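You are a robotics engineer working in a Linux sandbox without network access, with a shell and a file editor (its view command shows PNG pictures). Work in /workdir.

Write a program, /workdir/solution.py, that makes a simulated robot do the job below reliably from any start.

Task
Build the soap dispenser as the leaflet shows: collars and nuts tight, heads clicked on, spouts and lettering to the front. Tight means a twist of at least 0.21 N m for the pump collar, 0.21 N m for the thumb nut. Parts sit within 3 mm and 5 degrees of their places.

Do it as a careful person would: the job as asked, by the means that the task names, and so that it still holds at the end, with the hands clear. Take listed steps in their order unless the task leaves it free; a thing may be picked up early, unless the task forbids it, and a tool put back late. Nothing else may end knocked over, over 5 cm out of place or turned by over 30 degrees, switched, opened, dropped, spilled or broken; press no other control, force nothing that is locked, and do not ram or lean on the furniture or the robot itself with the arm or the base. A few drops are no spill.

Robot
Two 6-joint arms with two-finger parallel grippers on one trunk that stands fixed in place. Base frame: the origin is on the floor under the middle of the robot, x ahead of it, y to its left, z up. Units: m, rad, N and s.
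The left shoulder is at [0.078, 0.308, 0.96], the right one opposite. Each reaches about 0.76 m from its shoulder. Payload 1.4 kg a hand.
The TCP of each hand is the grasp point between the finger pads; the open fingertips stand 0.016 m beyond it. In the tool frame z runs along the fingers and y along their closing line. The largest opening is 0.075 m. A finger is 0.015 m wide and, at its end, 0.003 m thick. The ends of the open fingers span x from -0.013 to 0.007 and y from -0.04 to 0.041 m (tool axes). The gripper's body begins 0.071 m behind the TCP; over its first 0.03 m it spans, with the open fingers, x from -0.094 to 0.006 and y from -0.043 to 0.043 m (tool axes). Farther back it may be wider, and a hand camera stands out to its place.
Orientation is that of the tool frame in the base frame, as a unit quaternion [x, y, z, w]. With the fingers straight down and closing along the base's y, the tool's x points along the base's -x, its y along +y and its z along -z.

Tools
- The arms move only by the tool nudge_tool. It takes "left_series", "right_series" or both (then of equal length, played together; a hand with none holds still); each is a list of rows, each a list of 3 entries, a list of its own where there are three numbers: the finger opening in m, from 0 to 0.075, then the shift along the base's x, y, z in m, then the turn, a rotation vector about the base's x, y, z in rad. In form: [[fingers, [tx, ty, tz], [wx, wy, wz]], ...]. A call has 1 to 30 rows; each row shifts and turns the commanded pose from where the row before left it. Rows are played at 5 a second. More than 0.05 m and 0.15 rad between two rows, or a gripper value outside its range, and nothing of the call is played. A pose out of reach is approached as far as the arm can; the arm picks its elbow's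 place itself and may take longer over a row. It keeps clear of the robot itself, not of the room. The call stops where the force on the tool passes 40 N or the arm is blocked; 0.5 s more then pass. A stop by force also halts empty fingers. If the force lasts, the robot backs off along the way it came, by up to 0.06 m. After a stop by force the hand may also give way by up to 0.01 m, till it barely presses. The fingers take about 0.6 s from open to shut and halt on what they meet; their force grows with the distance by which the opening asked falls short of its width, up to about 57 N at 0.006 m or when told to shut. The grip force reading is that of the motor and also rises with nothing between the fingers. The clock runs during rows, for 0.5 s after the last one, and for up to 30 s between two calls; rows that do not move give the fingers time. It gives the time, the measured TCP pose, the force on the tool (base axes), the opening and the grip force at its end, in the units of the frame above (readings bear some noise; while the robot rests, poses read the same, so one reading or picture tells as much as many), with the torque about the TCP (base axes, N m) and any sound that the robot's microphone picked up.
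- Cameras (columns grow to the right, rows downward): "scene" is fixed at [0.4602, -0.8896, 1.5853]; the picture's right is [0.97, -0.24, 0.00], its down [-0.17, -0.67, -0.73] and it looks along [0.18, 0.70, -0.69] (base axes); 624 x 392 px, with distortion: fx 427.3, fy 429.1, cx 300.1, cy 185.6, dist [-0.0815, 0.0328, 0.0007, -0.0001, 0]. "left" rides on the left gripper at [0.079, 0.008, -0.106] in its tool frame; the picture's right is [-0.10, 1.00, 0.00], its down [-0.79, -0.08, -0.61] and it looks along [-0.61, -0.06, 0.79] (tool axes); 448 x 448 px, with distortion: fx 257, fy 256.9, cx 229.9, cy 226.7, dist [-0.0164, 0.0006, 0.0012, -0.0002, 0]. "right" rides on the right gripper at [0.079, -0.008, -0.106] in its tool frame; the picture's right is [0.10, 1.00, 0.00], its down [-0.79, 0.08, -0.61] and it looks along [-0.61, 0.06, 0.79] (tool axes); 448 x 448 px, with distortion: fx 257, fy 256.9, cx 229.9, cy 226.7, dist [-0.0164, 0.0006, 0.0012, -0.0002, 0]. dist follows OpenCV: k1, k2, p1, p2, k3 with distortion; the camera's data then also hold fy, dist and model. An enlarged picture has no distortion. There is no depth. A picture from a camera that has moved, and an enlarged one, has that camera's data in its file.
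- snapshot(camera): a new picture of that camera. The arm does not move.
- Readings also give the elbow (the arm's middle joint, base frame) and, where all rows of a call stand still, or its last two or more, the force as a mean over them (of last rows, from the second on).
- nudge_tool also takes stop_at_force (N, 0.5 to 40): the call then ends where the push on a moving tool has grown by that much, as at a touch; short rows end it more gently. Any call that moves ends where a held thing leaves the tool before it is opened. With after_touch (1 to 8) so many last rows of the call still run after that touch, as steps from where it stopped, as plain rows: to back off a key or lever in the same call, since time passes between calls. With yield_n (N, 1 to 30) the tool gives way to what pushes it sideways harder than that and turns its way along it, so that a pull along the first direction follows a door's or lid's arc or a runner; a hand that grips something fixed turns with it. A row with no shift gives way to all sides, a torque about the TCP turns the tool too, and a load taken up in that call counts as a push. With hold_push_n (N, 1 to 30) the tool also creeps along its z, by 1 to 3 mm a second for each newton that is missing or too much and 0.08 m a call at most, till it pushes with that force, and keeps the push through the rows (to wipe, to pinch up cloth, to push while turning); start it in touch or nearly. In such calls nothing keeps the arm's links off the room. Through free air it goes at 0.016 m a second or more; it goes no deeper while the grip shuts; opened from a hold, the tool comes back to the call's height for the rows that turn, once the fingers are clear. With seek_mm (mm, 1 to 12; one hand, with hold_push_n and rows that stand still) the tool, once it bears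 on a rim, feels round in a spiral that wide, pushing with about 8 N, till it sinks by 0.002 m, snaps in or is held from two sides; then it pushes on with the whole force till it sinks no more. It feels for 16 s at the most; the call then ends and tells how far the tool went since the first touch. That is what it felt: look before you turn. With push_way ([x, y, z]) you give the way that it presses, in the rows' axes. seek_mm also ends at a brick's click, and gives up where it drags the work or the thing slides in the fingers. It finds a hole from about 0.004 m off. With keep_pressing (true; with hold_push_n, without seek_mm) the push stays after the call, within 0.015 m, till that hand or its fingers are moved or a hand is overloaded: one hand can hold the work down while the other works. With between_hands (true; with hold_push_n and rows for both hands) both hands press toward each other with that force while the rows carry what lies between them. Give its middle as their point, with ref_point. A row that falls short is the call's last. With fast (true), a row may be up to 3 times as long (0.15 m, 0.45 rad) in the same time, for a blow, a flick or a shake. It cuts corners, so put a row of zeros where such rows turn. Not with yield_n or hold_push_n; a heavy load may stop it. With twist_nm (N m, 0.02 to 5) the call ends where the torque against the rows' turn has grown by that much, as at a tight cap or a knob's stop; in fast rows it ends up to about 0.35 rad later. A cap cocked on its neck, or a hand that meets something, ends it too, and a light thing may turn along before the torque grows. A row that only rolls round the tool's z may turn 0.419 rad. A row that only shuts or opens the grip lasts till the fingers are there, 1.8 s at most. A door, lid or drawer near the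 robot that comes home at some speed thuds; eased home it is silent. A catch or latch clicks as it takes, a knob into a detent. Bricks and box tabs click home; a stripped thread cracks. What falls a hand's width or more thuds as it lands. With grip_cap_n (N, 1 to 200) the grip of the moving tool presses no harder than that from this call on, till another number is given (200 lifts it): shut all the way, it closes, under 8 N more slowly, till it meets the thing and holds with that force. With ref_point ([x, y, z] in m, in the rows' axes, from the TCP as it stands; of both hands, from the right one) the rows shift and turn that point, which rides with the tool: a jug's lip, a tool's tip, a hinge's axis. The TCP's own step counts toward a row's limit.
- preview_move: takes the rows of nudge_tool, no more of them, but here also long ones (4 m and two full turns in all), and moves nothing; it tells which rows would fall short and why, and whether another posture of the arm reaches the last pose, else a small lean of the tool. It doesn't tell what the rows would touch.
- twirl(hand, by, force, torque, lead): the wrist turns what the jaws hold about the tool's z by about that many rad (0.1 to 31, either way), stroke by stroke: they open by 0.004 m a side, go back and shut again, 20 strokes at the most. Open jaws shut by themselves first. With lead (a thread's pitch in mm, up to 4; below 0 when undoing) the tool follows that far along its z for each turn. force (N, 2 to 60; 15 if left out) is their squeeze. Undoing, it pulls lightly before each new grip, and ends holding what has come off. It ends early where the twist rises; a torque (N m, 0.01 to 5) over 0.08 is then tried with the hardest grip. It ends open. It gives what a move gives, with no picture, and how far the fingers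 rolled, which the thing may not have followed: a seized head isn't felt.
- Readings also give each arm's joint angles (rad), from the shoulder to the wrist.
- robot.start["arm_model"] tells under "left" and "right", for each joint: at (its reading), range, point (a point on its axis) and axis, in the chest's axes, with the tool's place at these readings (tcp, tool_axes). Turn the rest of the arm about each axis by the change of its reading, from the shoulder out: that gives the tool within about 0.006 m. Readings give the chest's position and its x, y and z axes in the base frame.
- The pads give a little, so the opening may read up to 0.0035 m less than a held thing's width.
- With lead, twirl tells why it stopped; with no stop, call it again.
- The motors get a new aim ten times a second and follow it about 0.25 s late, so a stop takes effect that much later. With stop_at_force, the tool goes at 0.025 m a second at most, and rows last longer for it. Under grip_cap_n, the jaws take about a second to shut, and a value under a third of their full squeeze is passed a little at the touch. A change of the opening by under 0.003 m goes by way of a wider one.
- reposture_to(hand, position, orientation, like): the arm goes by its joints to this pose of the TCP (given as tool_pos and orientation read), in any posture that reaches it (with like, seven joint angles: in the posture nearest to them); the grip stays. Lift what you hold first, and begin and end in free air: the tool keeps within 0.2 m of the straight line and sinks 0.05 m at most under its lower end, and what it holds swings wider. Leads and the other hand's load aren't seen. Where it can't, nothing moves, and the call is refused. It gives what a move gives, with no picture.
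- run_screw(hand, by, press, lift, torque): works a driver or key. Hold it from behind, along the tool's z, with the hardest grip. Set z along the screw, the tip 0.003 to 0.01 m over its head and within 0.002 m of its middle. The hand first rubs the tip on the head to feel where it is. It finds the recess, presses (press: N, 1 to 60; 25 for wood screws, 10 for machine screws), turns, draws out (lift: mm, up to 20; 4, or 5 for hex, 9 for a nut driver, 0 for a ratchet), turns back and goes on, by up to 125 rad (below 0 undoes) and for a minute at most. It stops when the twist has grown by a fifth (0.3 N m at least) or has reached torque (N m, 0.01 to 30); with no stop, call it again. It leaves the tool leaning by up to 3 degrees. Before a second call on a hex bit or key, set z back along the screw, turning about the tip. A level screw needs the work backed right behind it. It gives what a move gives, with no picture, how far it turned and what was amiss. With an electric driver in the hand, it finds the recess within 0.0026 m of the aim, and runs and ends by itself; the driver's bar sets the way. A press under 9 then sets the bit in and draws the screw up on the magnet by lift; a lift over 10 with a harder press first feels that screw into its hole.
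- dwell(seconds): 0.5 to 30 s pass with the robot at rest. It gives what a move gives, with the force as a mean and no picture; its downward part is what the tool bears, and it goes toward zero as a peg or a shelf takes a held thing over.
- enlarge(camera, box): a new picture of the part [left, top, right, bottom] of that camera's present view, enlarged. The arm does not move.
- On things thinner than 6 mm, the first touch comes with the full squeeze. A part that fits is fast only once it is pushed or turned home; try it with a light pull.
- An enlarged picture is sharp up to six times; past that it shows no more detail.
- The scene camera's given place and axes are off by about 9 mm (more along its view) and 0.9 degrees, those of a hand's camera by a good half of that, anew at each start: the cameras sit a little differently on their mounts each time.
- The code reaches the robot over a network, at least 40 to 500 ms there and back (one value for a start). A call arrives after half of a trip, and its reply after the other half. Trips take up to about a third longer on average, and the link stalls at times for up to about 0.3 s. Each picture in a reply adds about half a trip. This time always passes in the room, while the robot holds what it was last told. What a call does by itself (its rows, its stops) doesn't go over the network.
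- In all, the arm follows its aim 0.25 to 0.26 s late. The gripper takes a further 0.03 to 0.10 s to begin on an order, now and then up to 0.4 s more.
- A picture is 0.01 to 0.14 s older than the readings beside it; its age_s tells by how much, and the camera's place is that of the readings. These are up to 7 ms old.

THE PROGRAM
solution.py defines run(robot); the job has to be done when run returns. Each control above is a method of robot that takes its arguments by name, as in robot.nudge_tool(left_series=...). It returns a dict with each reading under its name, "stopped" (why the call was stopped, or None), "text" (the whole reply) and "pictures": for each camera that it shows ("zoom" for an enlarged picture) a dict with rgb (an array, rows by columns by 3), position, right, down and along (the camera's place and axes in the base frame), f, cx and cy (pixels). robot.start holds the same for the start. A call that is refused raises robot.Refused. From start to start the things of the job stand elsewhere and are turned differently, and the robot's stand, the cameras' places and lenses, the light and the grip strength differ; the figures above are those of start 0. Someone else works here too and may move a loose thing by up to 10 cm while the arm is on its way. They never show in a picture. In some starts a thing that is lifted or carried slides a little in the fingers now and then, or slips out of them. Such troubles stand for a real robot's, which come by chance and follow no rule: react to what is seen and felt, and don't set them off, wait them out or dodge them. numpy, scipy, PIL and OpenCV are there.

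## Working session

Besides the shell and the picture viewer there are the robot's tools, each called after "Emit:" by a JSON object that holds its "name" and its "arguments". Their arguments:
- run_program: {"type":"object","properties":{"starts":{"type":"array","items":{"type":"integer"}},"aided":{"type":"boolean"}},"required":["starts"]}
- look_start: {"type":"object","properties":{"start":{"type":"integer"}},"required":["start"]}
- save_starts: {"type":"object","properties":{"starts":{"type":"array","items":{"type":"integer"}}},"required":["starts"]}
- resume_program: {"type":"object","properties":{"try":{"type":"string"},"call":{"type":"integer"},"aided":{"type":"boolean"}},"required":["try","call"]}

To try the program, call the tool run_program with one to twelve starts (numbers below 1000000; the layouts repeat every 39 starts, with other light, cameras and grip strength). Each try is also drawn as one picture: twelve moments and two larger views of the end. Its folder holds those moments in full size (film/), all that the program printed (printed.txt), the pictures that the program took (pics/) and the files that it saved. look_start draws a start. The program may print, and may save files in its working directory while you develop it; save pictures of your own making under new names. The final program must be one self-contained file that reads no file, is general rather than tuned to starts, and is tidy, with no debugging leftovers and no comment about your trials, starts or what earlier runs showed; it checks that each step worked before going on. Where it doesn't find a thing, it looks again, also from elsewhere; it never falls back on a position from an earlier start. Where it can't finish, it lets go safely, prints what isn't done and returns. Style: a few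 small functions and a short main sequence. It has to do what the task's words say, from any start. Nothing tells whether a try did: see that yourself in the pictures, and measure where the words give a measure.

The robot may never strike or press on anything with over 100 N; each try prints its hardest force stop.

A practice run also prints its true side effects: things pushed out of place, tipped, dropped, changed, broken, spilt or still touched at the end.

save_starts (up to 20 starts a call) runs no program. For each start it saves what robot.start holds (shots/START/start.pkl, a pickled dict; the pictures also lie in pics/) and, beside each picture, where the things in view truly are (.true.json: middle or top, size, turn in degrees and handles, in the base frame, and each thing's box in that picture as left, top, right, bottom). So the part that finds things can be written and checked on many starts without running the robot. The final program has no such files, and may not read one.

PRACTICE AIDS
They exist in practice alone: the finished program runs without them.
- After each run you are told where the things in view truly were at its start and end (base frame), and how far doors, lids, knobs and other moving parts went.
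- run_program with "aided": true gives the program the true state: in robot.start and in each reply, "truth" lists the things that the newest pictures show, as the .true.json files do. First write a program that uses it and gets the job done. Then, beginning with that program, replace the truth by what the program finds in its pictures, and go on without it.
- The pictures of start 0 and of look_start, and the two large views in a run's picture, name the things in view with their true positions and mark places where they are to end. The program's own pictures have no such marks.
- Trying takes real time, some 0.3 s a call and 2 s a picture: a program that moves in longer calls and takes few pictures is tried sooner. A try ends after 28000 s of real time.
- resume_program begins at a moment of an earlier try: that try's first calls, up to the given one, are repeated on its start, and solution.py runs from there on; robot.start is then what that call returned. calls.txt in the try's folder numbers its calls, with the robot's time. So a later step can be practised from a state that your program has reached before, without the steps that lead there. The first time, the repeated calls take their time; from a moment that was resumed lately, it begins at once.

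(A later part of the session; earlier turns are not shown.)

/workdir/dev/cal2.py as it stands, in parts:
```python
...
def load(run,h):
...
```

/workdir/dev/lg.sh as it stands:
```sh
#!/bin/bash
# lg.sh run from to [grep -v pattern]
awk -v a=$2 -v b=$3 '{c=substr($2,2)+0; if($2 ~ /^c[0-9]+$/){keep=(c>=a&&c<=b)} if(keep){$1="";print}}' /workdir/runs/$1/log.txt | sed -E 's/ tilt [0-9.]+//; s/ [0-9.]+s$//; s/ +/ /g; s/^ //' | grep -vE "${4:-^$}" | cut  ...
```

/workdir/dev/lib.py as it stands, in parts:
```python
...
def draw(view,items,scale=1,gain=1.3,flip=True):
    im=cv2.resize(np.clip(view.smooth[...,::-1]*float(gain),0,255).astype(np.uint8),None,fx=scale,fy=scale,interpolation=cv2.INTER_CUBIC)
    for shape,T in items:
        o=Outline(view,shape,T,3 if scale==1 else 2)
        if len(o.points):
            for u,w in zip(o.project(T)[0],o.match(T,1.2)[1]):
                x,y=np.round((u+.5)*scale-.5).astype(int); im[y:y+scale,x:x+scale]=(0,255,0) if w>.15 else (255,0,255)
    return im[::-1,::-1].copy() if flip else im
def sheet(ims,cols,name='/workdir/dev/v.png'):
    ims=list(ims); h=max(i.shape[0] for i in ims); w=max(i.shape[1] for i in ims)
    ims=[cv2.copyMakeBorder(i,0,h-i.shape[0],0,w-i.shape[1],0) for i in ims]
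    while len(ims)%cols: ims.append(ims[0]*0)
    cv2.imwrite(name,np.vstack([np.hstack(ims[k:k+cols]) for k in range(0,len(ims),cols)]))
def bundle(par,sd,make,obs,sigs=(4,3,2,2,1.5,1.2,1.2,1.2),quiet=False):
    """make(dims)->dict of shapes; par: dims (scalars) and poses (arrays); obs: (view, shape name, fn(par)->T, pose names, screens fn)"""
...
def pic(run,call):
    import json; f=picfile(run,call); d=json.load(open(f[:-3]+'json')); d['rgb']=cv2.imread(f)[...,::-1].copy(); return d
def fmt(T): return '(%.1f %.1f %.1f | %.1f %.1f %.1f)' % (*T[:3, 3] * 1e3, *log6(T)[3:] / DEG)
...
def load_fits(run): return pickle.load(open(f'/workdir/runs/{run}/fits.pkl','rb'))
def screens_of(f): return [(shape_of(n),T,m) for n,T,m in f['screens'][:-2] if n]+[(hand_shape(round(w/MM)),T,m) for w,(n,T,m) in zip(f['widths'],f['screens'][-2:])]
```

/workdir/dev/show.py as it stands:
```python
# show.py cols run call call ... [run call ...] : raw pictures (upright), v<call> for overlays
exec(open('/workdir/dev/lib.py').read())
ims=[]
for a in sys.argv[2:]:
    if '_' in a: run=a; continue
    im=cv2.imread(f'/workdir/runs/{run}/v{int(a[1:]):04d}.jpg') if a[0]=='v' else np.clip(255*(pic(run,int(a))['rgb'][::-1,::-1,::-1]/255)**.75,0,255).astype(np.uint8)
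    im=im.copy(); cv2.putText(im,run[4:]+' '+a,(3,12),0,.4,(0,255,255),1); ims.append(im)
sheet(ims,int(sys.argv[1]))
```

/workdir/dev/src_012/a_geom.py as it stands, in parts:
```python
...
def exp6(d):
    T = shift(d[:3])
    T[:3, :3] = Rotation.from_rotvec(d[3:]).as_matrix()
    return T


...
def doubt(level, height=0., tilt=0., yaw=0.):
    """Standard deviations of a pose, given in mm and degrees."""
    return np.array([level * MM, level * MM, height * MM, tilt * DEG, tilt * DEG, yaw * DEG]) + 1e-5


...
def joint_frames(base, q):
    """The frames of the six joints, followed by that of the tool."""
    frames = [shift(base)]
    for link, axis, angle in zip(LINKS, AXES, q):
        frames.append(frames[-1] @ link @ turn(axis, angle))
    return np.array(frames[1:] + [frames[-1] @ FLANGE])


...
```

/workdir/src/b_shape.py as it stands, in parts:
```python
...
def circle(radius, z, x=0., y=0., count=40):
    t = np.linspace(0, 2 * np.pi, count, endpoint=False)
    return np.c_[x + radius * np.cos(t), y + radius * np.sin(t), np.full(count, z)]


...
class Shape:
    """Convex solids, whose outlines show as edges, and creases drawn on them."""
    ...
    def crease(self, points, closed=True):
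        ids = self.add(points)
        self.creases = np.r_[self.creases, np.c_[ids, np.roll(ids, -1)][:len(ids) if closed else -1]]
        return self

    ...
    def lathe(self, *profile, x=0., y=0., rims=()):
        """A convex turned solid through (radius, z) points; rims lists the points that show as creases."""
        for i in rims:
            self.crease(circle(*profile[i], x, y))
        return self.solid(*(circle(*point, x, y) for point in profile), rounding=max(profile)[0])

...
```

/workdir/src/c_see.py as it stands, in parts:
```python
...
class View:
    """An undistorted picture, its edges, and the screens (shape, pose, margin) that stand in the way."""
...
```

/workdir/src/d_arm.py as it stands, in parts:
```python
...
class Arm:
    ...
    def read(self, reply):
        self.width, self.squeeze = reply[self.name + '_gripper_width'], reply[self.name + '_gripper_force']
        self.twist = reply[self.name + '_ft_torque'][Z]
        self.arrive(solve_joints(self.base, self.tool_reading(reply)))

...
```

Emit:
{"name": "run_program", "arguments": {"starts": [7,10,11,13,4,8], "aided": true}}

```text
start 7: the program ran to its end; ended at 319 s after 204 calls; force stops 0; side effects: none; picture: runs/019_start7/film.png
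truly, at the start (base frame, m): dispenser bracket middle [0.422, 0.017, 0.818], turned -96.0 degrees; shampoo plate middle [0.528, 0.325, 0.773], turned -90.0 degrees; shampoo refill middle [0.671, 0.514, 0.812], turned -140.0 degrees; pump insert middle [0.645, -0.223, 0.831], turned -90.0 degrees; conditioner plate middle [0.528, 0.235, 0.773], turned -90.0 degrees; conditioner refill middle [0.75, 0.229, 0.812], turned -111.0 degrees; pump insert middle [0.645, -0.285, 0.831], turned -90.0 degrees; body wash plate middle [0.528, 0.415, 0.773], turned -90.0 degrees; body wash refill middle [0.764, 0.37, 0.812], turned -4.0 degrees; pump insert middle [0.645, -0.347, 0.831], turned -90.0 degrees; lock bar middle [0.453, 0.325, 0.77], turned -90.0 degrees; pump collar middle [0.578, -0.215, 0.766], turned -90.0 degrees; pump head middle [0.507, -0.215, 0.768], turned -90.0 degrees; pump collar middle [0.578, -0.285, 0.766], turned -90.0 degrees; pump head middle [0.507, -0.285, 0.768], turned -90.0 degrees; pump collar middle [0.578, -0.355, 0.766], turned -90.0 degrees
truly, at the end (base frame, m): dispenser bracket middle [0.422, 0.017, 0.818], turned -96.0 degrees; shampoo plate middle [0.528, 0.325, 0.773], turned -90.0 degrees; shampoo refill middle [0.671, 0.514, 0.812], turned -140.0 degrees; pump insert middle [0.645, -0.223, 0.831], turned -90.0 degrees; conditioner plate middle [0.528, 0.235, 0.773], turned -90.0 degrees; conditioner refill middle [0.75, 0.229, 0.812], turned -111.0 degrees; pump insert middle [0.645, -0.285, 0.831], turned -90.0 degrees; body wash plate middle [0.528, 0.415, 0.773], turned -90.0 degrees; body wash refill middle [0.764, 0.37, 0.812], turned -4.0 degrees; pump insert middle [0.645, -0.347, 0.831], turned -90.0 degrees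; lock bar middle [0.428, 0.015, 0.868], turned 84.0 degrees; pump collar middle [0.578, -0.215, 0.766], turned -90.0 degrees; pump head middle [0.507, -0.215, 0.768], turned -90.0 degrees; pump collar middle [0.578, -0.285, 0.766], turned -90.0 degrees; pump head middle [0.507, -0.285, 0.768], turned -90.0 degrees; pump collar middle [0.578, -0.355, 0.766], turned -90.0 degrees
g
    try: return f(*a, **k)
                ~^^^^^^^^^
  File "solution.py", line 1653, in start_thread
    gauge(cell, arm, thing, seat, height, 2)
    ~~~~~^^^^^^^^^^^^^^^^^^^^^^^^^^^^^^^^^^^
  File "solution.py", line 1636, in gauge
    raise Lost(thing)
<run_path>.Lost: lost sight of the nut 1

t 319 calls 204 real 446

start 10: the program ran to its end; ended at 329 s after 196 calls; force stops 0; side effects: none; picture: runs/019_start10/film.png
truly, at the start (base frame, m): dispenser bracket middle [0.404, -0.077, 0.818], turned -106.0 degrees; shampoo plate middle [0.478, 0.225, 0.773], turned -90.0 degrees; shampoo refill middle [0.54, 0.186, 0.82], turned 48.0 degrees; pump insert middle [0.595, -0.323, 0.831], turned -90.0 degrees; conditioner plate middle [0.478, 0.135, 0.773], turned -90.0 degrees; conditioner refill middle [0.7, 0.342, 0.812], turned -32.0 degrees; pump insert middle [0.595, -0.385, 0.831], turned -90.0 degrees; body wash plate middle [0.478, 0.315, 0.773], turned -90.0 degrees; body wash refill middle [0.652, 0.243, 0.812], turned 165.0 degrees; pump insert middle [0.595, -0.447, 0.831], turned -90.0 degrees; lock bar middle [0.403, 0.225, 0.77], turned -90.0 degrees; pump collar middle [0.528, -0.315, 0.766], turned -90.0 degrees; pump head middle [0.457, -0.315, 0.768], turned -90.0 degrees; pump collar middle [0.528, -0.385, 0.766], turned -90.0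 degrees; pump head middle [0.457, -0.385, 0.768], turned -90.0 degrees; pump collar middle [0.528, -0.455, 0.766], turned -90.0 degrees
truly, at the end (base frame, m): dispenser bracket middle [0.404, -0.077, 0.818], turned -106.0 degrees; shampoo plate middle [0.478, 0.225, 0.773], turned -90.0 degrees; shampoo refill middle [0.429, -0.013, 0.817], turned 74.0 degrees; pump insert middle [0.43, -0.013, 0.836], turned -42.0 degrees; conditioner plate middle [0.478, 0.135, 0.773], turned -90.0 degrees; conditioner refill middle [0.7, 0.342, 0.812], turned -32.0 degrees; pump insert middle [0.597, -0.386, 0.831], turned -90.0 degrees; body wash plate middle [0.478, 0.315, 0.773], turned -90.0 degrees; body wash refill middle [0.652, 0.243, 0.812], turned 165.0 degrees; pump insert middle [0.597, -0.448, 0.831], turned -90.0 degrees; lock bar middle [0.403, 0.225, 0.77], turned -90.0 degrees; pump collar middle [0.53, -0.316, 0.766], turned -90.0 degrees; pump head middle [0.459, -0.316, 0.768], turned -90.0 degrees; pump collar middle [0.53, -0.386, 0.766], turned -90.0 degrees; pump head middle [0.459, -0.386, 0.768], turned -90.0 degrees; pump collar middle [0.53, -0.456, 0.766], turned -90.0 degrees
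"solution.py", line 1581, in bring
    pick(cell, arm, thing, grip)
    ~~~~^^^^^^^^^^^^^^^^^^^^^^^^
  File "solution.py", line 1915, in g
    try: return f(*a, **k)
                ~^^^^^^^^^
  File "solution.py", line 1457, in pick
    raise Lost(thing)
<run_path>.Lost: lost sight of the collar 1

t 329 calls 196 real 438

start 11: the program ran to its end; ended at 535 s after 265 calls; force stops 0; side effects: none; picture: runs/019_start11/film.png
truly, at the start (base frame, m): dispenser bracket middle [0.529, -0.079, 0.818], turned -83.0 degrees; shampoo refill middle [0.424, -0.058, 0.812], turned -122.0 degrees; pump insert middle [0.595, -0.323, 0.831], turned -90.0 degrees; conditioner plate middle [0.472, 0.142, 0.773], turned -90.0 degrees; conditioner refill middle [0.53, 0.438, 0.774], turned -91.0 degrees; pump insert middle [0.595, -0.385, 0.831], turned -90.0 degrees; body wash plate middle [0.472, 0.322, 0.773], turned -90.0 degrees; body wash refill middle [0.698, 0.165, 0.812], turned -12.0 degrees; pump insert middle [0.595, -0.447, 0.831], turned -90.0 degrees; lock bar middle [0.397, 0.232, 0.77], turned -90.0 degrees; pump collar middle [0.528, -0.315, 0.766], turned -90.0 degrees; pump head middle [0.457, -0.315, 0.768], turned -90.0 degrees; pump collar middle [0.528, -0.385, 0.766], turned -90.0 degrees; pump head middle [0.457, -0.385, 0.768], turned -90.0 degrees; pump collar middle [0.528, -0.455, 0.766], turned -90.0 degrees; pump head middle [0.457, -0.455, 0.768], turned -90.0 degrees
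truly, at the end (base frame, m): dispenser bracket middle [0.404, -0.077, 0.818], turned -95.0 degrees; shampoo refill middle [0.416, -0.01, 0.817], turned -95.0 degrees; pump insert middle [0.416, -0.01, 0.836], turned -52.0 degrees; conditioner plate middle [0.472, 0.142, 0.773], turned -90.0 degrees; conditioner refill middle [0.53, 0.438, 0.774], turned -91.0 degrees; pump insert middle [0.598, -0.383, 0.831], turned -90.0 degrees; body wash plate middle [0.472, 0.322, 0.773], turned -90.0 degrees; body wash refill middle [0.698, 0.165, 0.812], turned -12.0 degrees; pump insert middle [0.599, -0.445, 0.831], turned -90.0 degrees; lock bar middle [0.397, 0.232, 0.77], turned -90.0 degrees; pump collar middle [0.531, -0.313, 0.766], turned -90.0 degrees; pump head middle [0.46, -0.314, 0.768], turned -89.0 degrees; pump collar middle [0.532, -0.383, 0.766], turned -90.0 degrees; pump head middle [0.46, -0.384, 0.768], turned -89.0 degrees; pump collar middle [0.532, -0.453, 0.766], turned -90.0 degrees; pump head middle [0.461, -0.454, 0.768], turned -90.0 degrees
"solution.py", line 1581, in bring
    pick(cell, arm, thing, grip)
    ~~~~^^^^^^^^^^^^^^^^^^^^^^^^
  File "solution.py", line 1915, in g
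    try: return f(*a, **k)
                ~^^^^^^^^^
  File "solution.py", line 1457, in pick
    raise Lost(thing)
<run_path>.Lost: lost sight of the collar 1

t 535 calls 265 real 585

start 13: the program ran to its end; ended at 536 s after 275 calls; force stops 0; side effects: none; picture: runs/019_start13/film.png
truly, at the start (base frame, m): dispenser bracket middle [0.531, -0.07, 0.818], turned -30.0 degrees; shampoo plate middle [0.522, 0.299, 0.773], turned -91.0 degrees; shampoo refill middle [0.454, 0.091, 0.812], turned -28.0 degrees; pump insert middle [0.645, -0.273, 0.831], turned -90.0 degrees; conditioner plate middle [0.521, 0.209, 0.773], turned -91.0 degrees; conditioner refill middle [0.743, 0.203, 0.812], turned -4.0 degrees; pump insert middle [0.645, -0.335, 0.831], turned -90.0 degrees; body wash plate middle [0.524, 0.389, 0.773], turned -91.0 degrees; body wash refill middle [0.575, 0.353, 0.82], turned -81.0 degrees; pump insert middle [0.645, -0.397, 0.831], turned -90.0 degrees; lock bar middle [0.447, 0.3, 0.77], turned -91.0 degrees; pump collar middle [0.578, -0.265, 0.766], turned -90.0 degrees; pump head middle [0.507, -0.265, 0.768], turned -90.0 degrees; pump collar middle [0.578, -0.335, 0.766], turned -90.0 degrees; pump head middle [0.507, -0.335, 0.768], turned -90.0 degrees; pump collar middle [0.578, -0.405, 0.766], turned -90.0 degrees
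truly, at the end (base frame, m): dispenser bracket middle [0.463, -0.053, 0.818], turned -87.0 degrees; shampoo plate middle [0.522, 0.299, 0.773], turned -91.0 degrees; shampoo refill middle [0.439, 0.566, 0.812], turned 29.0 degrees; pump insert middle [0.645, -0.273, 0.831], turned -90.0 degrees; conditioner plate middle [0.521, 0.209, 0.773], turned -91.0 degrees; conditioner refill middle [0.743, 0.203, 0.812], turned -4.0 degrees; pump insert middle [0.645, -0.335, 0.831], turned -90.0 degrees; body wash plate middle [0.524, 0.389, 0.773], turned -91.0 degrees; body wash refill middle [0.575, 0.353, 0.82], turned -81.0 degrees; pump insert middle [0.645, -0.397, 0.831], turned -90.0 degrees; lock bar middle [0.469, -0.053, 0.868], turned 93.0 degrees; pump collar middle [0.578, -0.265, 0.766], turned -90.0 degrees; pump head middle [0.507, -0.265, 0.768], turned -90.0 degrees; pump collar middle [0.578, -0.335, 0.766], turned -90.0 degrees; pump head middle [0.507, -0.335, 0.768], turned -90.0 degrees; pump collar middle [0.578, -0.405, 0.766], turned -90.0 degrees
g
    try: return f(*a, **k)
                ~^^^^^^^^^
  File "solution.py", line 1653, in start_thread
    gauge(cell, arm, thing, seat, height, 2)
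    ~~~~~^^^^^^^^^^^^^^^^^^^^^^^^^^^^^^^^^^^
  File "solution.py", line 1636, in gauge
    raise Lost(thing)
<run_path>.Lost: lost sight of the nut 1

t 534 calls 275 real 600

start 4: the program ran to its end; ended at 370 s after 179 calls; force stops 0; side effects: none; picture: runs/019_start4/film.png
truly, at the start (base frame, m): dispenser bracket middle [0.413, 0.017, 0.818], turned 80.0 degrees; shampoo plate middle [0.378, 0.325, 0.773], turned -90.0 degrees; shampoo refill middle [0.294, 0.134, 0.812], turned 28.0 degrees; pump insert middle [0.495, -0.223, 0.831], turned -90.0 degrees; conditioner plate middle [0.378, 0.235, 0.773], turned -90.0 degrees; conditioner refill middle [0.564, 0.261, 0.812], turned 61.0 degrees; pump insert middle [0.495, -0.285, 0.831], turned -90.0 degrees; body wash plate middle [0.378, 0.415, 0.773], turned -90.0 degrees; body wash refill middle [0.276, 0.528, 0.812], turned -97.0 degrees; pump insert middle [0.495, -0.347, 0.831], turned -90.0 degrees; lock bar middle [0.303, 0.325, 0.77], turned -90.0 degrees; pump collar middle [0.428, -0.215, 0.766], turned -90.0 degrees; pump head middle [0.357, -0.215, 0.768], turned -90.0 degrees; pump collar middle [0.428, -0.285, 0.766], turned -90.0 degrees; pump head middle [0.357, -0.285, 0.768], turned -90.0 degrees; pump collar middle [0.428, -0.355, 0.766], turned -90.0 degrees
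truly, at the end (base frame, m): dispenser bracket middle [0.383, 0.004, 0.818], turned -88.0 degrees; shampoo plate middle [0.378, 0.325, 0.773], turned -90.0 degrees; shampoo refill middle [0.392, 0.615, 0.812], turned 130.0 degrees; pump insert middle [0.495, -0.223, 0.831], turned -90.0 degrees; conditioner plate middle [0.378, 0.235, 0.773], turned -90.0 degrees; conditioner refill middle [0.564, 0.261, 0.812], turned 61.0 degrees; pump insert middle [0.495, -0.285, 0.831], turned -90.0 degrees; body wash plate middle [0.378, 0.415, 0.773], turned -90.0 degrees; body wash refill middle [0.276, 0.528, 0.812], turned -97.0 degrees; pump insert middle [0.495, -0.347, 0.831], turned -90.0 degrees; lock bar middle [0.303, 0.325, 0.77], turned -90.0 degrees; pump collar middle [0.428, -0.215, 0.766], turned -90.0 degrees; pump head middle [0.357, -0.215, 0.768], turned -90.0 degrees; pump collar middle [0.428, -0.285, 0.766], turned -90.0 degrees; pump head middle [0.357, -0.285, 0.768], turned -90.0 degrees; pump collar middle [0.428, -0.355, 0.766], turned -90.0 degrees
t 370 calls 179 real 417

start 8: the program ran to its end; ended at 336 s after 168 calls; force stops 0; side effects: none; picture: runs/019_start8/film.png
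truly, at the start (base frame, m): dispenser bracket middle [0.424, 0.036, 0.818], turned 29.0 degrees; shampoo plate middle [0.426, 0.382, 0.773], turned -91.0 degrees; shampoo refill middle [0.465, 0.181, 0.812], turned 150.0 degrees; pump insert middle [0.545, -0.173, 0.831], turned -90.0 degrees; conditioner plate middle [0.424, 0.292, 0.773], turned -91.0 degrees; conditioner refill middle [0.618, 0.427, 0.812], turned -1.0 degrees; pump insert middle [0.545, -0.235, 0.831], turned -90.0 degrees; body wash plate middle [0.427, 0.472, 0.773], turned -91.0 degrees; body wash refill middle [0.505, 0.463, 0.82], turned 74.0 degrees; pump insert middle [0.545, -0.297, 0.831], turned -90.0 degrees; lock bar middle [0.351, 0.383, 0.77], turned -91.0 degrees; pump collar middle [0.478, -0.165, 0.766], turned -90.0 degrees; pump head middle [0.407, -0.165, 0.768], turned -90.0 degrees; pump collar middle [0.478, -0.235, 0.766], turned -90.0 degrees; pump head middle [0.407, -0.235, 0.768], turned -90.0 degrees; pump collar middle [0.478, -0.305, 0.766], turned -90.0 degrees
truly, at the end (base frame, m): dispenser bracket middle [0.396, 0.046, 0.818], turned -87.0 degrees; shampoo plate middle [0.426, 0.382, 0.773], turned -91.0 degrees; shampoo refill middle [0.349, 0.651, 0.812], turned -132.0 degrees; pump insert middle [0.545, -0.173, 0.831], turned -90.0 degrees; conditioner plate middle [0.424, 0.292, 0.773], turned -91.0 degrees; conditioner refill middle [0.618, 0.427, 0.812], turned -1.0 degrees; pump insert middle [0.545, -0.235, 0.831], turned -90.0 degrees; body wash plate middle [0.427, 0.472, 0.773], turned -91.0 degrees; body wash refill middle [0.505, 0.463, 0.82], turned 74.0 degrees; pump insert middle [0.545, -0.297, 0.831], turned -90.0 degrees; lock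 bar middle [0.351, 0.383, 0.77], turned -91.0 degrees; pump collar middle [0.478, -0.165, 0.766], turned -90.0 degrees; pump head middle [0.407, -0.165, 0.768], turned -90.0 degrees; pump collar middle [0.478, -0.235, 0.766], turned -90.0 degrees; thumb nut middle [0.345, -0.2, 0.765], turned -90.0 degrees; pump board middle [0.445, -0.235, 0.812], turned -90.0 degrees
t 336 calls 168 real 400
```

```bash
cd /workdir
grep -n "CHECKPOINT lock" runs/019_start7/log.txt | head; bash dev/lg.sh 019_start7 150 204 ' fit |^"|^$|return|File' 190 | head -40; bash dev/lg.sh 019_start10 186 196 '^"|^$' 190 | head -9;  bash dev/lg.sh 019_start11 255 265 '^"|^$' 190 | head -9
```

```text
177: 264.4 c165 CHECKPOINT lock bar
c155 sink 5.6 2 False 6 moved (-1.55 -1.51 -1.26 | 0.14 0.04 -0.27) F [-6.9, 5.0, 3.8] T [-0.09, -0.11, 0.02]
c159 SEAT lock bar True (0.0 -0.5 0.8 | -0.2 0.1 -0.2) sd [0.7 0.7 0.8] true [428. 15. 868.] yaw 84
c159 let_go left
c161 grip 59.7 -> 59.3 0N
c165 SEAT lock bar True (0.2 0.2 0.5 | -0.2 0.0 -0.1) sd [0.2 0.4 0.4] true [428. 15. 868.] yaw 84
c165 CHECKPOINT lock bar
c165 plan nut 1 right w28 z10 yaw 14 pitch 30 slack 0.74 -> yaw 53 pitch 30 slack 0.45 final
c165 pick right nut 1
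c172 trim 2 (2.71 0.50 -1.22 | -0.02 -0.30 0.13) -> (0.87 0.58 -0.79 | -0.15 0.20 0.08)
c173 grip 0.0 -> 26.6 60N
c175 CHECKPOINT held nut 1
c175 enter right
c177 post_observer right
c180 SEAT nut 1 True (-1.1 -1.4 32.4 | -0.7 0.2 0.3) sd [0.7 1.1 0.9]
c183 SEAT nut 1 False (0.3 -0.7 13.4 | -0.8 0.7 -0.0) sd [1.1 1.3 1.3]
c190 trim 6 (-0.31 0.75 5.93 | 0.63 -0.66 -0.04) -> (-0.13 -0.09 2.65 | 0.49 -0.81 -0.19)
c191 SEAT nut 1 False (0.2 0.1 16.1 | -0.6 0.6 0.1) sd [1.3 1.4 1.1]
c191 trim 0 (-0.02 0.15 2.10 | 0.62 -0.77 -0.10)
c194 sink 3.9 4 True 3 moved (-0.80 -0.18 -7.97 | -0.27 0.41 0.02) F [-9.4, -8.1, 0.1] T [-0.01, -0.34, -0.04]
c194 start_thread right
c195 stroke right 3 miss (0.00 -3.22 -1.67 | -0.51 -0.97 4.90) F [-9.1, -4.3, -0.7] T [-0.17, -0.1, -1.09]
c196 stroke right 6 miss (-0.63 0.24 -2.57 | 0.32 0.28 -0.57) F [-6.5, -9.1, -0.3] T [-0.09, 0.06, 0.15]
c198 SEAT nut 1 False (-1.0 2.9 8.8 | 0.3 1.3 -34.4) sd [1.8 1.7 1.5]
c198 let_go right
c200 grip 40.9 -> 41.0 0N
c203 SEAT nut 1 False (-0.0 0.0 10.3 | -0.0 0.0 0.0) sd [0.2 0.2 1.4]
c204 SEAT nut 1 False (0.0 0.0 9.7 | -0.4 -0.0 -0.0) sd [0.6 0.6 1.8]
c204 TROUBLE in start_thread lost sight of the nut 1
c204 Traceback (most recent call last):
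state)
thing in things: assemble(cell,thing,plan[thing])
seat.lead: start_thread(cell,arm,seat,viewers); screw_down(cell,thing,seat)
arm, thing, seat, height, 2)
Lost(thing)
lost sight of the nut 1
c204 CHECKPOINT end
c186 fit r collar 1 OK sc 0.41 tint 0.94 n 339 sur 7.8 moved (-0.92 -2.29 -0.74 | -0.14 0.21 -0.59) truth [-0.3 4.2 0.4]
c192 trim 6 (1.10 -3.29 -21.23 | -0.25 0.53 -1.79) -> (-0.12 -4.38 -19.84 | -1.17 1.10 -1.71)
c193 grip 0.0 -> 0.1 37N
c193 let_go right
c195 grip 43.0 -> 42.5 0N
c196 TROUBLE in pick lost sight of the collar 1
c196 Traceback (most recent call last):
state)
thing in things: assemble(cell,thing,plan[thing])
c255 fit r collar 1 OK sc 0.35 tint 0.35 n 341 sur 4.7 moved (-0.22 -1.46 -0.56 | -0.06 0.18 0.63) truth [ 7.8 11.2 0.4]
c261 trim 6 (2.12 -1.83 -20.94 | -0.33 0.34 -0.65) -> (0.13 -3.26 -18.85 | -2.38 1.17 -1.70)
c262 grip 0.0 -> 0.0 35N
c262 let_go right
c264 grip 43.0 -> 43.5 0N
c265 TROUBLE in pick lost sight of the collar 1
c265 Traceback (most recent call last):
state)
thing in things: assemble(cell,thing,plan[thing])
```

```bash
cd /workdir && bash dev/lg.sh 019_start10 176 186 '^"|^$' 190 | tail -12; bash dev/lg.sh 019_start7 180 204 'SEAT|^"|^$' 150 | grep fit | head -24; python3 dev/show.py 4 019_start7 v179 v182 v183 v191 v197 v198 v203 019_start10 v186
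```

```text
c177 fit r insert 1 OK sc 0.56 tint 0.85 n 31 sur 1.0 moved (0.55 0.97 -0.37 | 0.54 -0.30 0.01) truth [-2.1 3. -1.1]
c177 SEAT insert 1 True (0.8 2.2 -0.2 | 0.9 -0.2 -0.1) sd [1.2 2. 0.3] true [430. -12. 837.] yaw -43
c177 let_go right
c179 grip 25.7 -> 25.6 0N
c182 fit r green refill OK sc 0.38 tint 1.00 n 133 sur 1.7 moved (-1.36 0.66 -0.48 | 0.02 0.11 0.21) truth [-2.2 3.4 0.1]
c182 fit r insert 1 OK sc 0.35 tint 1.00 n 113 sur 0.8 moved (0.14 -0.04 0.39 | -0.14 0.41 -0.03) truth [-2.4 3.4 0.4]
c182 SEAT insert 1 True (0.2 0.0 0.3 | -0.1 0.4 -0.0) sd [0.5 0.5 0.6] true [430. -13. 836.] yaw -42
c182 CHECKPOINT insert 1
c182 plan collar 1 right w31 z11 yaw -0 pitch 22 slack 1.03 -> yaw 44 pitch 22 slack 0.76 final
c182 pick right collar 1
c184 fit r collar 1 OK sc 0.38 tint 1.00 n 347 sur 2.4 moved (-0.70 2.64 -0.28 | -0.04 0.17 -2.76) truth [0. 6.1 0.5]
c186 fit r collar 1 OK sc 0.41 tint 0.94 n 339 sur 7.8 moved (-0.92 -2.29 -0.74 | -0.14 0.21 -0.59) truth [-0.3 4.2 0.4]
c180 fit r bracket OK sc 0.40 tint 1.00 n 79 sur 5.4 moved (-1.90 4.65 0.57 | 0.51 0.04 0.17) truth [-6.2 -7.2 0.6]
c180 fit r nut 1 OK sc 0.35 tint 1.00 n 64 sur 0.4 moved (0.10 0.16 -0.13 | -0.05 0.02 0.01)
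c182 fit l bracket OK sc 0.44 tint 0.63 n 77 sur 0.3 moved (0.09 -0.03 -0.18 | -0.04 0.03 -0.02) truth [-6. -7.2 0.5]
c182 fit l nut 1 BAD sc 0.42 tint 1.00 n 16 sur 3.7 moved (0.00 0.00 0.00 | 0.00 0.00 0.00)
c183 fit r bracket BAD none moved (0.00 0.00 0.00 | 0.00 0.00 0.00) truth [-6. -7.2 0.5]
c183 fit r nut 1 OK sc 0.44 tint 1.00 n 167 sur 0.1 moved (-0.02 -0.06 0.03 | -0.02 0.02 -0.00)
c191 fit r bracket BAD sc 0.26 tint 0.88 n 15 sur 0.0 moved (0.00 0.00 0.00 | 0.00 0.00 0.00) truth [-6. -7.2 0.5]
c191 fit r nut 1 OK sc 0.40 tint 1.00 n 169 sur 0.7 moved (-0.12 -0.21 0.10 | -0.02 0.05 -0.03)
c197 fit l bracket OK sc 0.43 tint 1.00 n 75 sur 0.6 moved (0.34 -0.00 -0.10 | 0.00 -0.04 0.10) truth [-5.8 -7.4 0.5]
c197 fit l nut 1 BAD sc 0.55 tint 1.00 n 23 sur 5.4 moved (0.00 0.00 0.00 | 0.00 0.00 0.00)
c198 fit r bracket BAD none moved (0.00 0.00 0.00 | 0.00 0.00 0.00) truth [-5.8 -7.4 0.5]
c198 fit r nut 1 OK sc 0.39 tint 1.00 n 170 sur 20.8 moved (-0.31 -0.61 0.11 | 0.00 -0.19 0.01)
c203 fit r bracket BAD none moved (0.00 0.00 0.00 | 0.00 0.00 0.00) truth [-5.8 -7.3 0.5]
c203 fit r nut 1 OK sc 0.37 tint 1.00 n 170 sur 4.8 moved (-0.64 3.70 2.59 | 0.26 -0.07 0.18)
c204 fit r bracket BAD none moved (0.00 0.00 0.00 | 0.00 0.00 0.00) truth [-5.5 -5.2 0.6]
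c204 fit r nut 1 OK sc 0.37 tint 1.00 n 170 sur 0.1 moved (0.94 0.55 0.88 | -0.40 -0.01 -0.09)
```

View /workdir/dev/v.png

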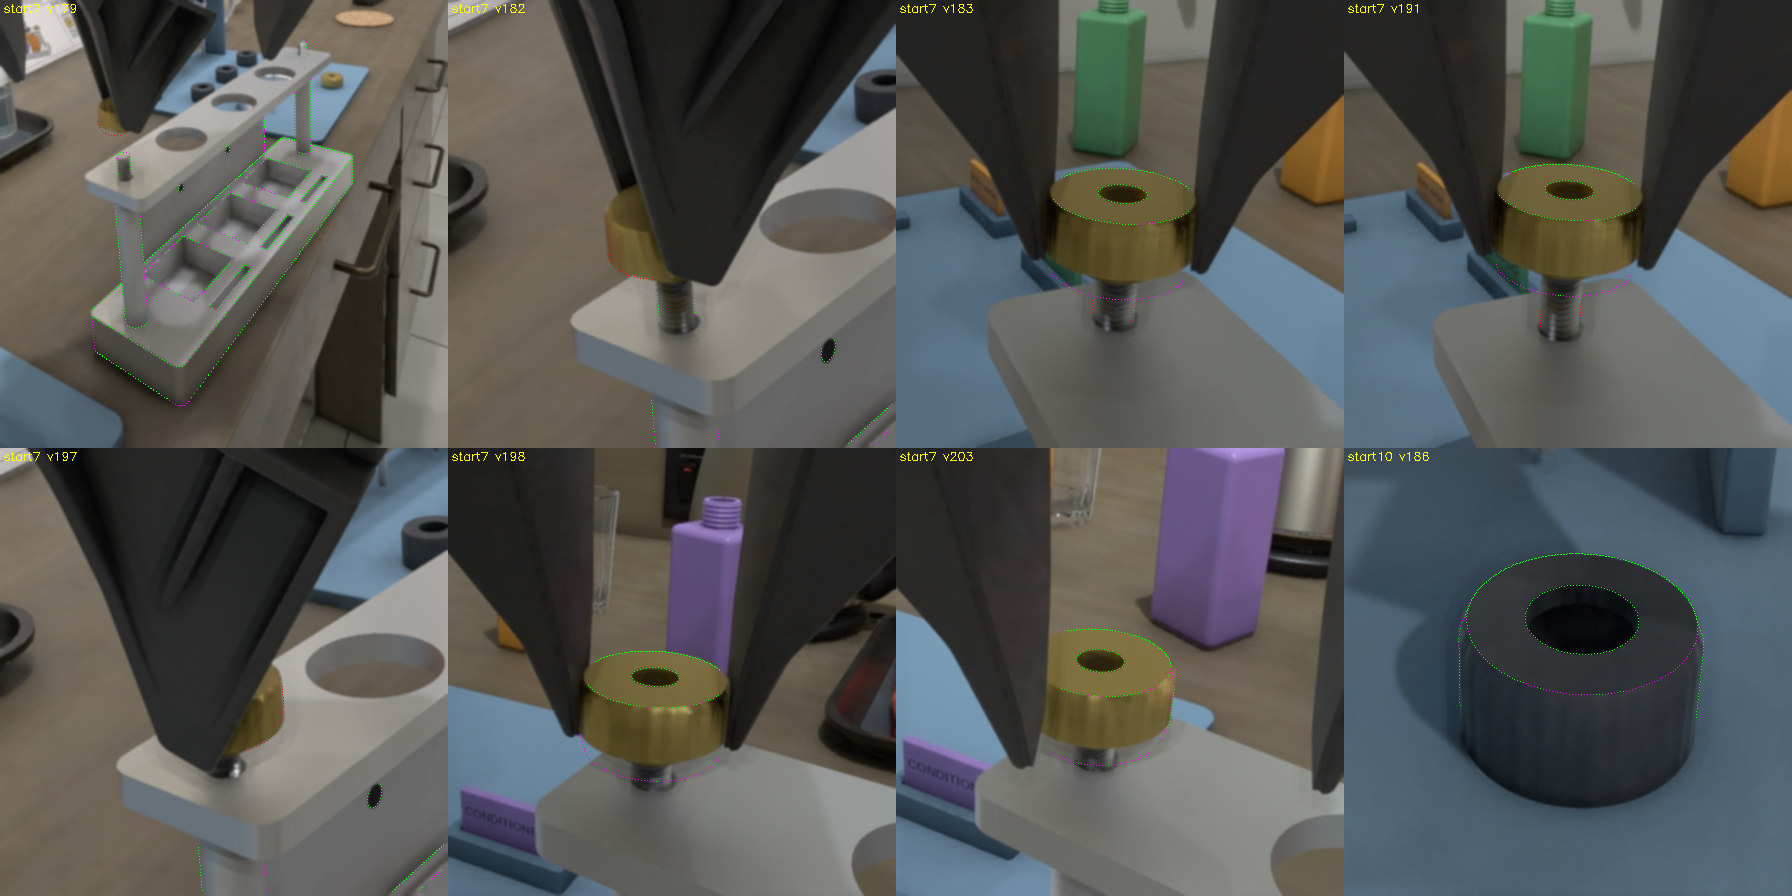

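```bash
cd /workdir && python3 - <<'EOF'
import os; os.environ['SRC']='a-j'
exec(open('/workdir/dev/lib.py').read())
for run,a,b in ('019_start10',183,193),('019_start11',252,262):
    for m in pickle.load(open(f'runs/{run}/moves.pkl','rb')):
        if a<=m['n']<=b:
            T=joint_frames(np.array([.06,-.3,.96]),m['q'])[-1]
            print(m['n'],fmt(T),(m['lag']*1e3).round(),m['force'],m['torque'],m['width'])
EOF
ls runs/019_start10/film
```

```text
183 (517.5 -462.0 819.6 | -0.5 157.0 -1.4) [ -1.  19.  26. -27.  18.  17.] [-0.2, -0.8, 1.1] [-0.02, 0.1, -0.07] 0.0563
185 (521.5 -451.9 798.0 | 0.5 157.3 -1.6) [  8.  61.  18. -60. -17. -29.] [-5.9, -1.1, 9.2] [0.38, -0.9, 0.36] 0.0563
187 (521.9 -452.1 798.1 | 0.5 157.2 -1.1) [  2.  46.   5. -48. -22. -23.] [-5.3, 0.0, 7.4] [0.33, -0.81, 0.3] 0.0563
188 (522.0 -451.8 797.8 | 0.5 157.0 -0.8) [  3.  46.   4. -46. -23. -23.] [-8.1, 1.4, 7.8] [0.23, -0.77, 0.34] 0.0566
189 (522.2 -451.4 797.6 | 0.5 156.9 -0.6) [  2.  45.   4. -45. -22. -22.] [-5.5, -1.5, 8.8] [0.33, -1.07, 0.34] 0.0564
190 (522.4 -451.2 797.4 | 0.6 156.8 -0.5) [  2.  45.   4. -45. -24. -20.] [-5.4, -0.9, 9.5] [0.35, -0.98, 0.36] 0.0564
191 (522.5 -451.1 797.2 | 0.6 156.8 -0.2) [  3.  42.   8. -48. -27. -20.] [-6.4, 0.0, 7.9] [0.28, -0.97, 0.33] 0.0566
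192 (522.8 -450.9 796.7 | 0.8 156.7 0.2) [  3.  42.   5. -43. -28. -18.] [-7.1, 0.3, 9.0] [0.28, -0.98, 0.32] 0.0566
193 (524.5 -449.7 797.1 | 0.5 156.3 0.5) [  1.  42.   6. -39. -34. -19.] [-9.6, 3.1, 6.6] [-0.14, -0.86, 0.19] 0.0001
252 (515.7 -458.7 814.9 | -2.1 159.1 -1.6) [-1. 30.  2. -9. 20. 18.] [1.4, 0.4, 1.7] [0.0, 0.12, -0.11] 0.0563
254 (521.3 -450.2 794.6 | -1.3 159.4 -1.0) [ 13.  66.   5. -54. -24. -34.] [-10.2, -0.1, 10.2] [0.4, -1.02, 0.39] 0.0563
256 (522.5 -450.1 793.7 | -1.9 158.9 0.5) [  8.  51. -13. -32. -27.  -9.] [-10.5, 0.9, 7.9] [0.28, -1.04, 0.26] 0.0563
257 (523.1 -449.3 793.4 | -1.8 158.7 1.3) [  4.  49. -10. -34. -18. -14.] [-9.6, 1.1, 7.7] [0.19, -1.14, 0.29] 0.0565
258 (523.5 -449.2 793.1 | -2.3 158.5 1.8) [  4.  48.  -9. -33. -17.  -4.] [-10.3, 1.7, 7.3] [0.18, -1.09, 0.2] 0.0565
259 (523.5 -449.1 792.7 | -2.1 158.4 1.9) [  3.  49. -14. -28. -18. -18.] [-12.7, 1.9, 7.1] [0.09, -1.15, 0.24] 0.0565
260 (523.5 -449.3 792.5 | -2.1 158.4 2.4) [  5.  45.  -7. -35. -22. -19.] [-10.1, 2.6, 6.6] [0.01, -1.04, 0.25] 0.0566
261 (523.8 -448.9 792.4 | -2.1 158.5 2.3) [ 10.  44.  -8. -32. -40. -18.] [-12.2, 1.7, 7.9] [0.18, -1.21, 0.26] 0.0566
262 (525.8 -450.4 792.9 | -2.1 158.3 1.1) [  8.  44.  -5. -25. -28. -16.] [-5.7, 0.4, 5.8] [0.09, -0.8, 0.15] 0.0
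00_0s.png
01_19s.png
02_41s.png
03_63s.png
04_85s.png
05_113s.png
06_133s.png
07_164s.png
08_200s.png
09_238s.png
10_280s.png
11_329s.png
```

```bash
cd /workdir && cat > dev/met11.py <<'EOF'
exec(open('/workdir/dev/lib.py').read())
def make(p):
    s=Shape('gold',24).lathe((p['r']-p['c0'],p['z0']),(p['r'],p['z0']+p['c0']),(p['r'],14.2-p['c1']),(p['r']-p['c1'],14.2),rims=[3]).crease(circle(p['h'],14.2))
    return {'nut':s}
par=dict(r=13.8,z0=3.,c0=.5,c1=.7,h=4.4); sd=dict(r=.05,z0=2,c0=.3,c1=.3,h=.3); obs=[]; items=[]
for run in '019_start7','019_start13':
    for f in load_fits(run):
        if f['name']=='nut 1' and f['good'] and f['pic']>160 and len(obs)<24:
            k='T%d'%len(obs); par[k]=np.zeros(6); sd[k]=doubt(1.5,1.5,.7,.01); v=View(pic(run,f['pic'])); T0=f['pose']; scr=screens_of(f)
            obs.append((v,'nut',lambda p,k=k,T0=T0:T0@exp6(p[k]),[k],lambda p,S,scr=scr:scr[-2:])); items.append((run,f['pic']))
par=bundle(par,sd,make,obs,sigs=(8,6,4,3,2,1.5,1.2,1.2)); S=make(par); print(items)
sheet([draw(o[0],[(S['nut'],o[2](par))]) for o in obs[:8]],4)
EOF
python3 dev/met11.py; python3 - <<'EOF'
import json,glob
for f in glob.glob('/workdir/shots/7/pics/*true.json')[:1]+glob.glob('/workdir/shots/7/*true.json')[:1]:
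    d=json.load(open(f)); k=[k for k in d if isinstance(d[k],list)]
    for kk in k: print({t['name']:t.get('size') for t in d[kk] if isinstance(t,dict)})
EOF
```

```text
score 0.55 r=13.89(0.03) z0=4.12(0.06) c0=0.09(0.07) c1=0.93(0.02) h=4.33(0.02)
[('019_start7', 168), ('019_start7', 170), ('019_start7', 175), ('019_start7', 177), ('019_start7', 180), ('019_start7', 183), ('019_start7', 191), ('019_start7', 198), ('019_start7', 203), ('019_start7', 204), ('019_start13', 239), ('019_start13', 241), ('019_start13', 245), ('019_start13', 247), ('019_start13', 250), ('019_start13', 253), ('019_start13', 260), ('019_start13', 262), ('019_start13', 268), ('019_start13', 274), ('019_start13', 275)]
{'dispenser bracket': [0.276, 0.074, 0.136], 'shampoo plate': [0.044, 0.004, 0.03], 'shampoo refill': [0.048, 0.042, 0.124], 'pump insert': [0.023, 0.023, 0.139], 'conditioner plate': [0.044, 0.004, 0.03], 'conditioner refill': [0.048, 0.042, 0.124], 'body wash plate': [0.044, 0.004, 0.03], 'body wash refill': [0.048, 0.042, 0.124], 'lock bar': [0.276, 0.046, 0.008], 'pump collar': [0.031, 0.031, 0.017], 'pump head': [0.024, 0.05, 0.02]}
```

View /workdir/dev/v.png

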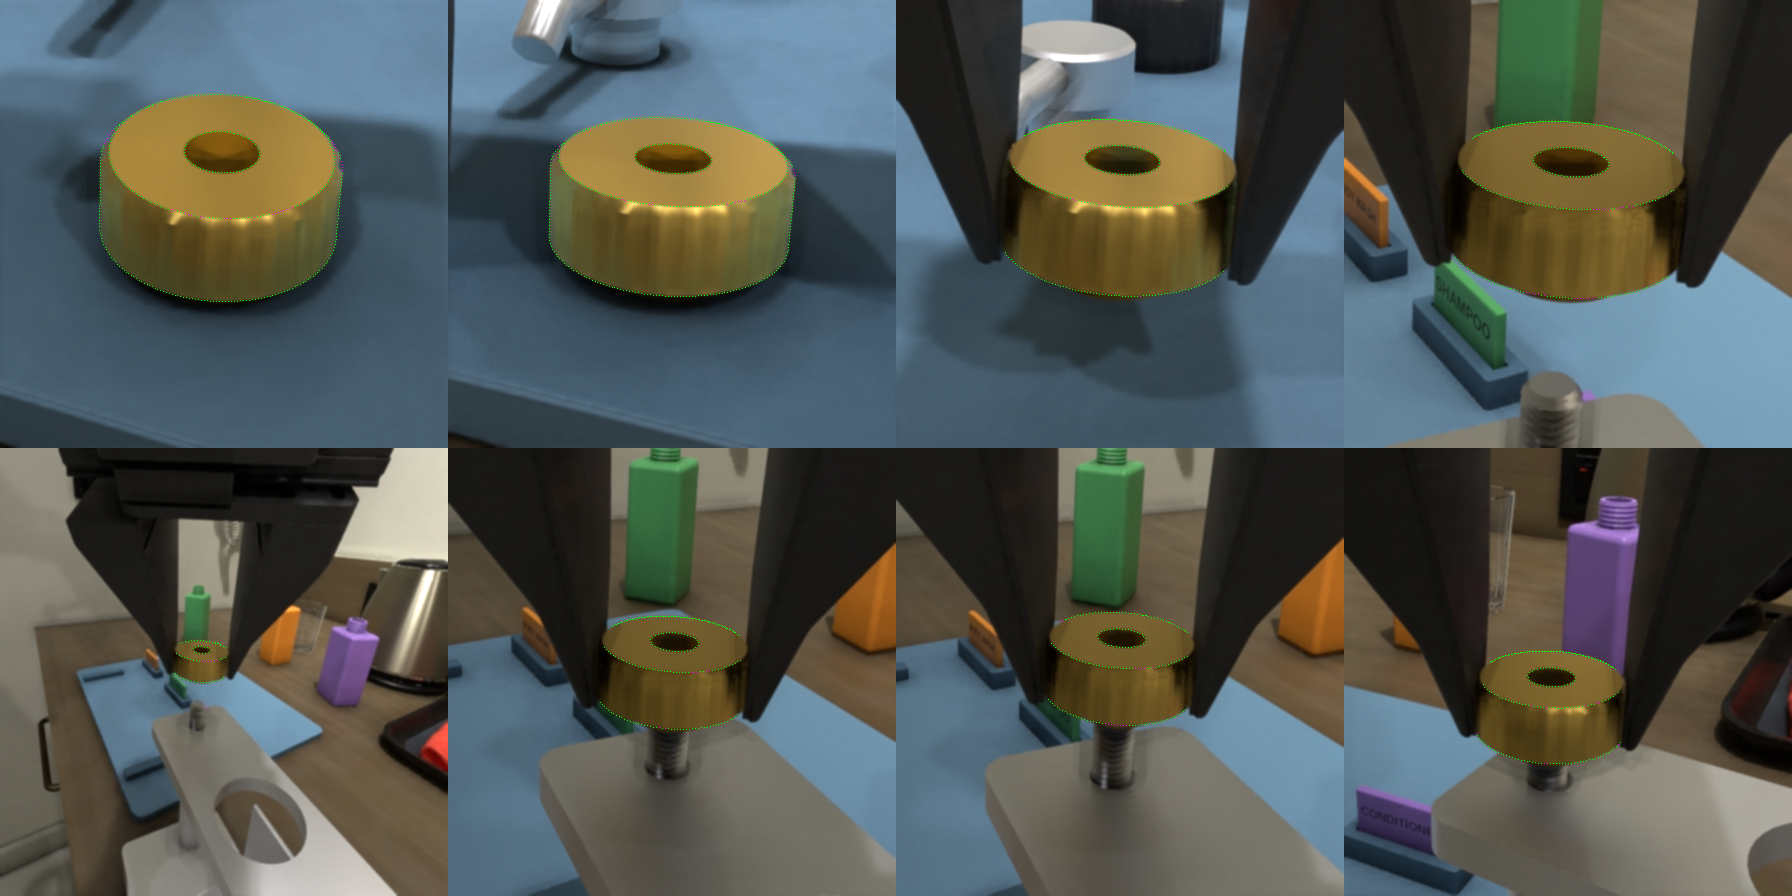

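```bash
cd /workdir && bash dev/lg.sh 019_start13 250 275 ' fit |^"|^$|return|File|grip' 190 | head -16; echo;  bash dev/lg.sh 019_start13 60 235 ' fit |^"|^$|return|File|grip|discover|trim|let_go' 150 | grep -v "SEAT\|CHECK" | head -40; bash dev/lg.sh 019_start4 60 235 ' fit |^"|^$|return|File|grip|discover|trim|let_go' 150 | grep "DRAG\|pull"
```

```text
c250 SEAT nut 1 True (-2.0 -1.0 32.4 | -0.1 0.5 0.5) sd [0.9 1. 0.8]
c253 SEAT nut 1 True (0.1 0.2 28.4 | 0.3 -0.0 -0.0) sd [0.9 0.9 0.7]
c259 trim 6 (1.08 0.91 -10.18 | 0.75 -1.14 0.01) -> (-0.66 -0.87 0.54 | 0.49 -0.68 0.02)
c260 SEAT nut 1 False (1.2 0.9 17.6 | -0.2 0.4 -0.0) sd [1.1 1.1 0.8]
c261 trim 1 (-0.78 -0.72 0.61 | 0.46 -0.69 0.05) -> (0.47 0.29 0.98 | 0.72 -0.95 0.10)
c262 SEAT nut 1 False (0.5 -0.2 17.2 | -0.4 0.7 -0.1) sd [1.4 1.3 0.8]
c262 trim 0 (-0.27 0.43 0.95 | 0.69 -0.93 0.08)
c265 sink 5.0 4 True 3 moved (-0.98 -0.27 -5.26 | -0.37 0.43 0.08) F [-2.8, -3.6, 0.3] T [-0.04, 0.02, -0.01]
c265 start_thread right
c266 stroke right 5 miss (-0.10 -5.23 1.97 | -0.10 -0.97 4.02) F [-10.9, -3.9, -1.9] T [-0.15, -0.25, -1.03]
c267 stroke right 10 miss (-2.09 2.40 -2.20 | 0.54 0.69 -0.37) F [-6.1, -8.4, -0.6] T [-0.07, 0.1, 0.11]
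c269 SEAT nut 1 True (-0.7 0.8 7.4 | 0.4 1.0 -54.0) sd [1.5 0.7 0.8]
c269 let_go right
c274 SEAT nut 1 False (-0.0 0.0 7.2 | -0.0 0.0 -0.0) sd [0.2 0.2 1.2]
c275 SEAT nut 1 False (-0.1 0.0 9.4 | 0.2 0.8 0.0) sd [0.6 0.6 1.6]
c275 TROUBLE in start_thread lost sight of the nut 1

c66 SPOT [528.6 -55.6 61.1] [440.2 -20. 0. ]
c66 plan green refill left w42 z88 yaw -27 pitch 24 slack 1.06 -> yaw 30 pitch 24 slack 1.02 final
c66 pick left green refill
c78 set_down left
c92 sink 20.0 2 False 11 moved (-1.79 -1.29 -8.03 | -0.57 0.81 -0.09) F [-1.5, -1.0, 5.1] T [-0.01, 0.12, -0.01]
c96 DRAG [124. -75. 100.]
c96 drag
c108 pull miss (-12.81 4.90 0.24 | 0.44 3.21 0.81) F [7.2, -9.5, 0.5] T [0.25, -0.1, 0.02]
c113 DRAGGED [533.8 -3.3 38.5] wanted [526.1 7.9 41.3]
c113 DRAG [-124. -105. 160.]
c113 drag
c123 pull miss (-2.90 2.44 0.93 | -0.30 0.38 1.16) F [7.4, 3.6, 0.6] T [0.0, -0.03, -0.21]
c128 DRAGGED [464. -43.2 4.4] wanted [456. -40.4 3.8]
c128 plan lock bar left w46 z6 yaw -270 pitch 30 slack 0.30 -> yaw -86 pitch 30 slack 0.64 final
c128 pick left lock bar
c141 enter left
c144 post_observer left
c215 sink 8.5 4 True 8 moved (-0.23 0.53 -10.65 | 0.49 1.23 -0.01) F [-5.3, 3.3, 2.5] T [-0.35, -0.01, 0.05]
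c215 push_home left
c226 sink 10.7 2 False 10 moved (0.56 1.12 -8.29 | 0.60 1.02 0.13) F [-8.0, 6.4, 2.1] T [-0.28, -0.16, 0.03]
c107 DRAG [124. -90. 160.]
c119 pull miss (-8.34 -4.08 -1.46 | -0.72 0.58 -0.28) F [8.8, -3.3, 0.0] T [0.01, 0.42, -0.21]
c124 DRAGGED [328.7 15.6 133.8] wanted [313.9 12. 136.1]
c124 DRAG [-124. -105. 160.]
c133 pull miss (-7.71 5.29 -0.23 | 1.90 1.51 -0.07) F [-8.6, 10.0, 0.6] T [-0.12, 0.06, -0.18]
c138 DRAGGED [379.8 -58.8 97.5] wanted [372.9 -58.4 99.1]
c138 DRAG [ 124. -105. 160.]
c147 pull miss (0.17 6.11 1.73 | 0.35 -0.55 1.08) F [-2.1, -12.0, 0.7] T [0.25, 0.14, 0.01]
c152 DRAGGED [389.1 15.7 62.9] wanted [388.1 27. 62.8]
c152 DRAG [-124. -120. 140.]
c161 pull miss (-4.38 7.27 0.89 | 1.15 0.58 1.69) F [9.0, 1.8, 0.0] T [0.23, -0.04, -0.04]
c166 DRAGGED [324.6 -19.6 32.6] wanted [313.5 -13.4 33.5]
c166 DRAG [ 124. -105. 140.]
c174 pull miss (1.78 0.57 1.96 | -0.15 -0.31 0.72) F [-11.7, -8.8, -1.7] T [0.2, 0.01, -0.16]
c179 DRAGGED [390.9 1.5 1.6] wanted [395.9 3.2 2.1]
```

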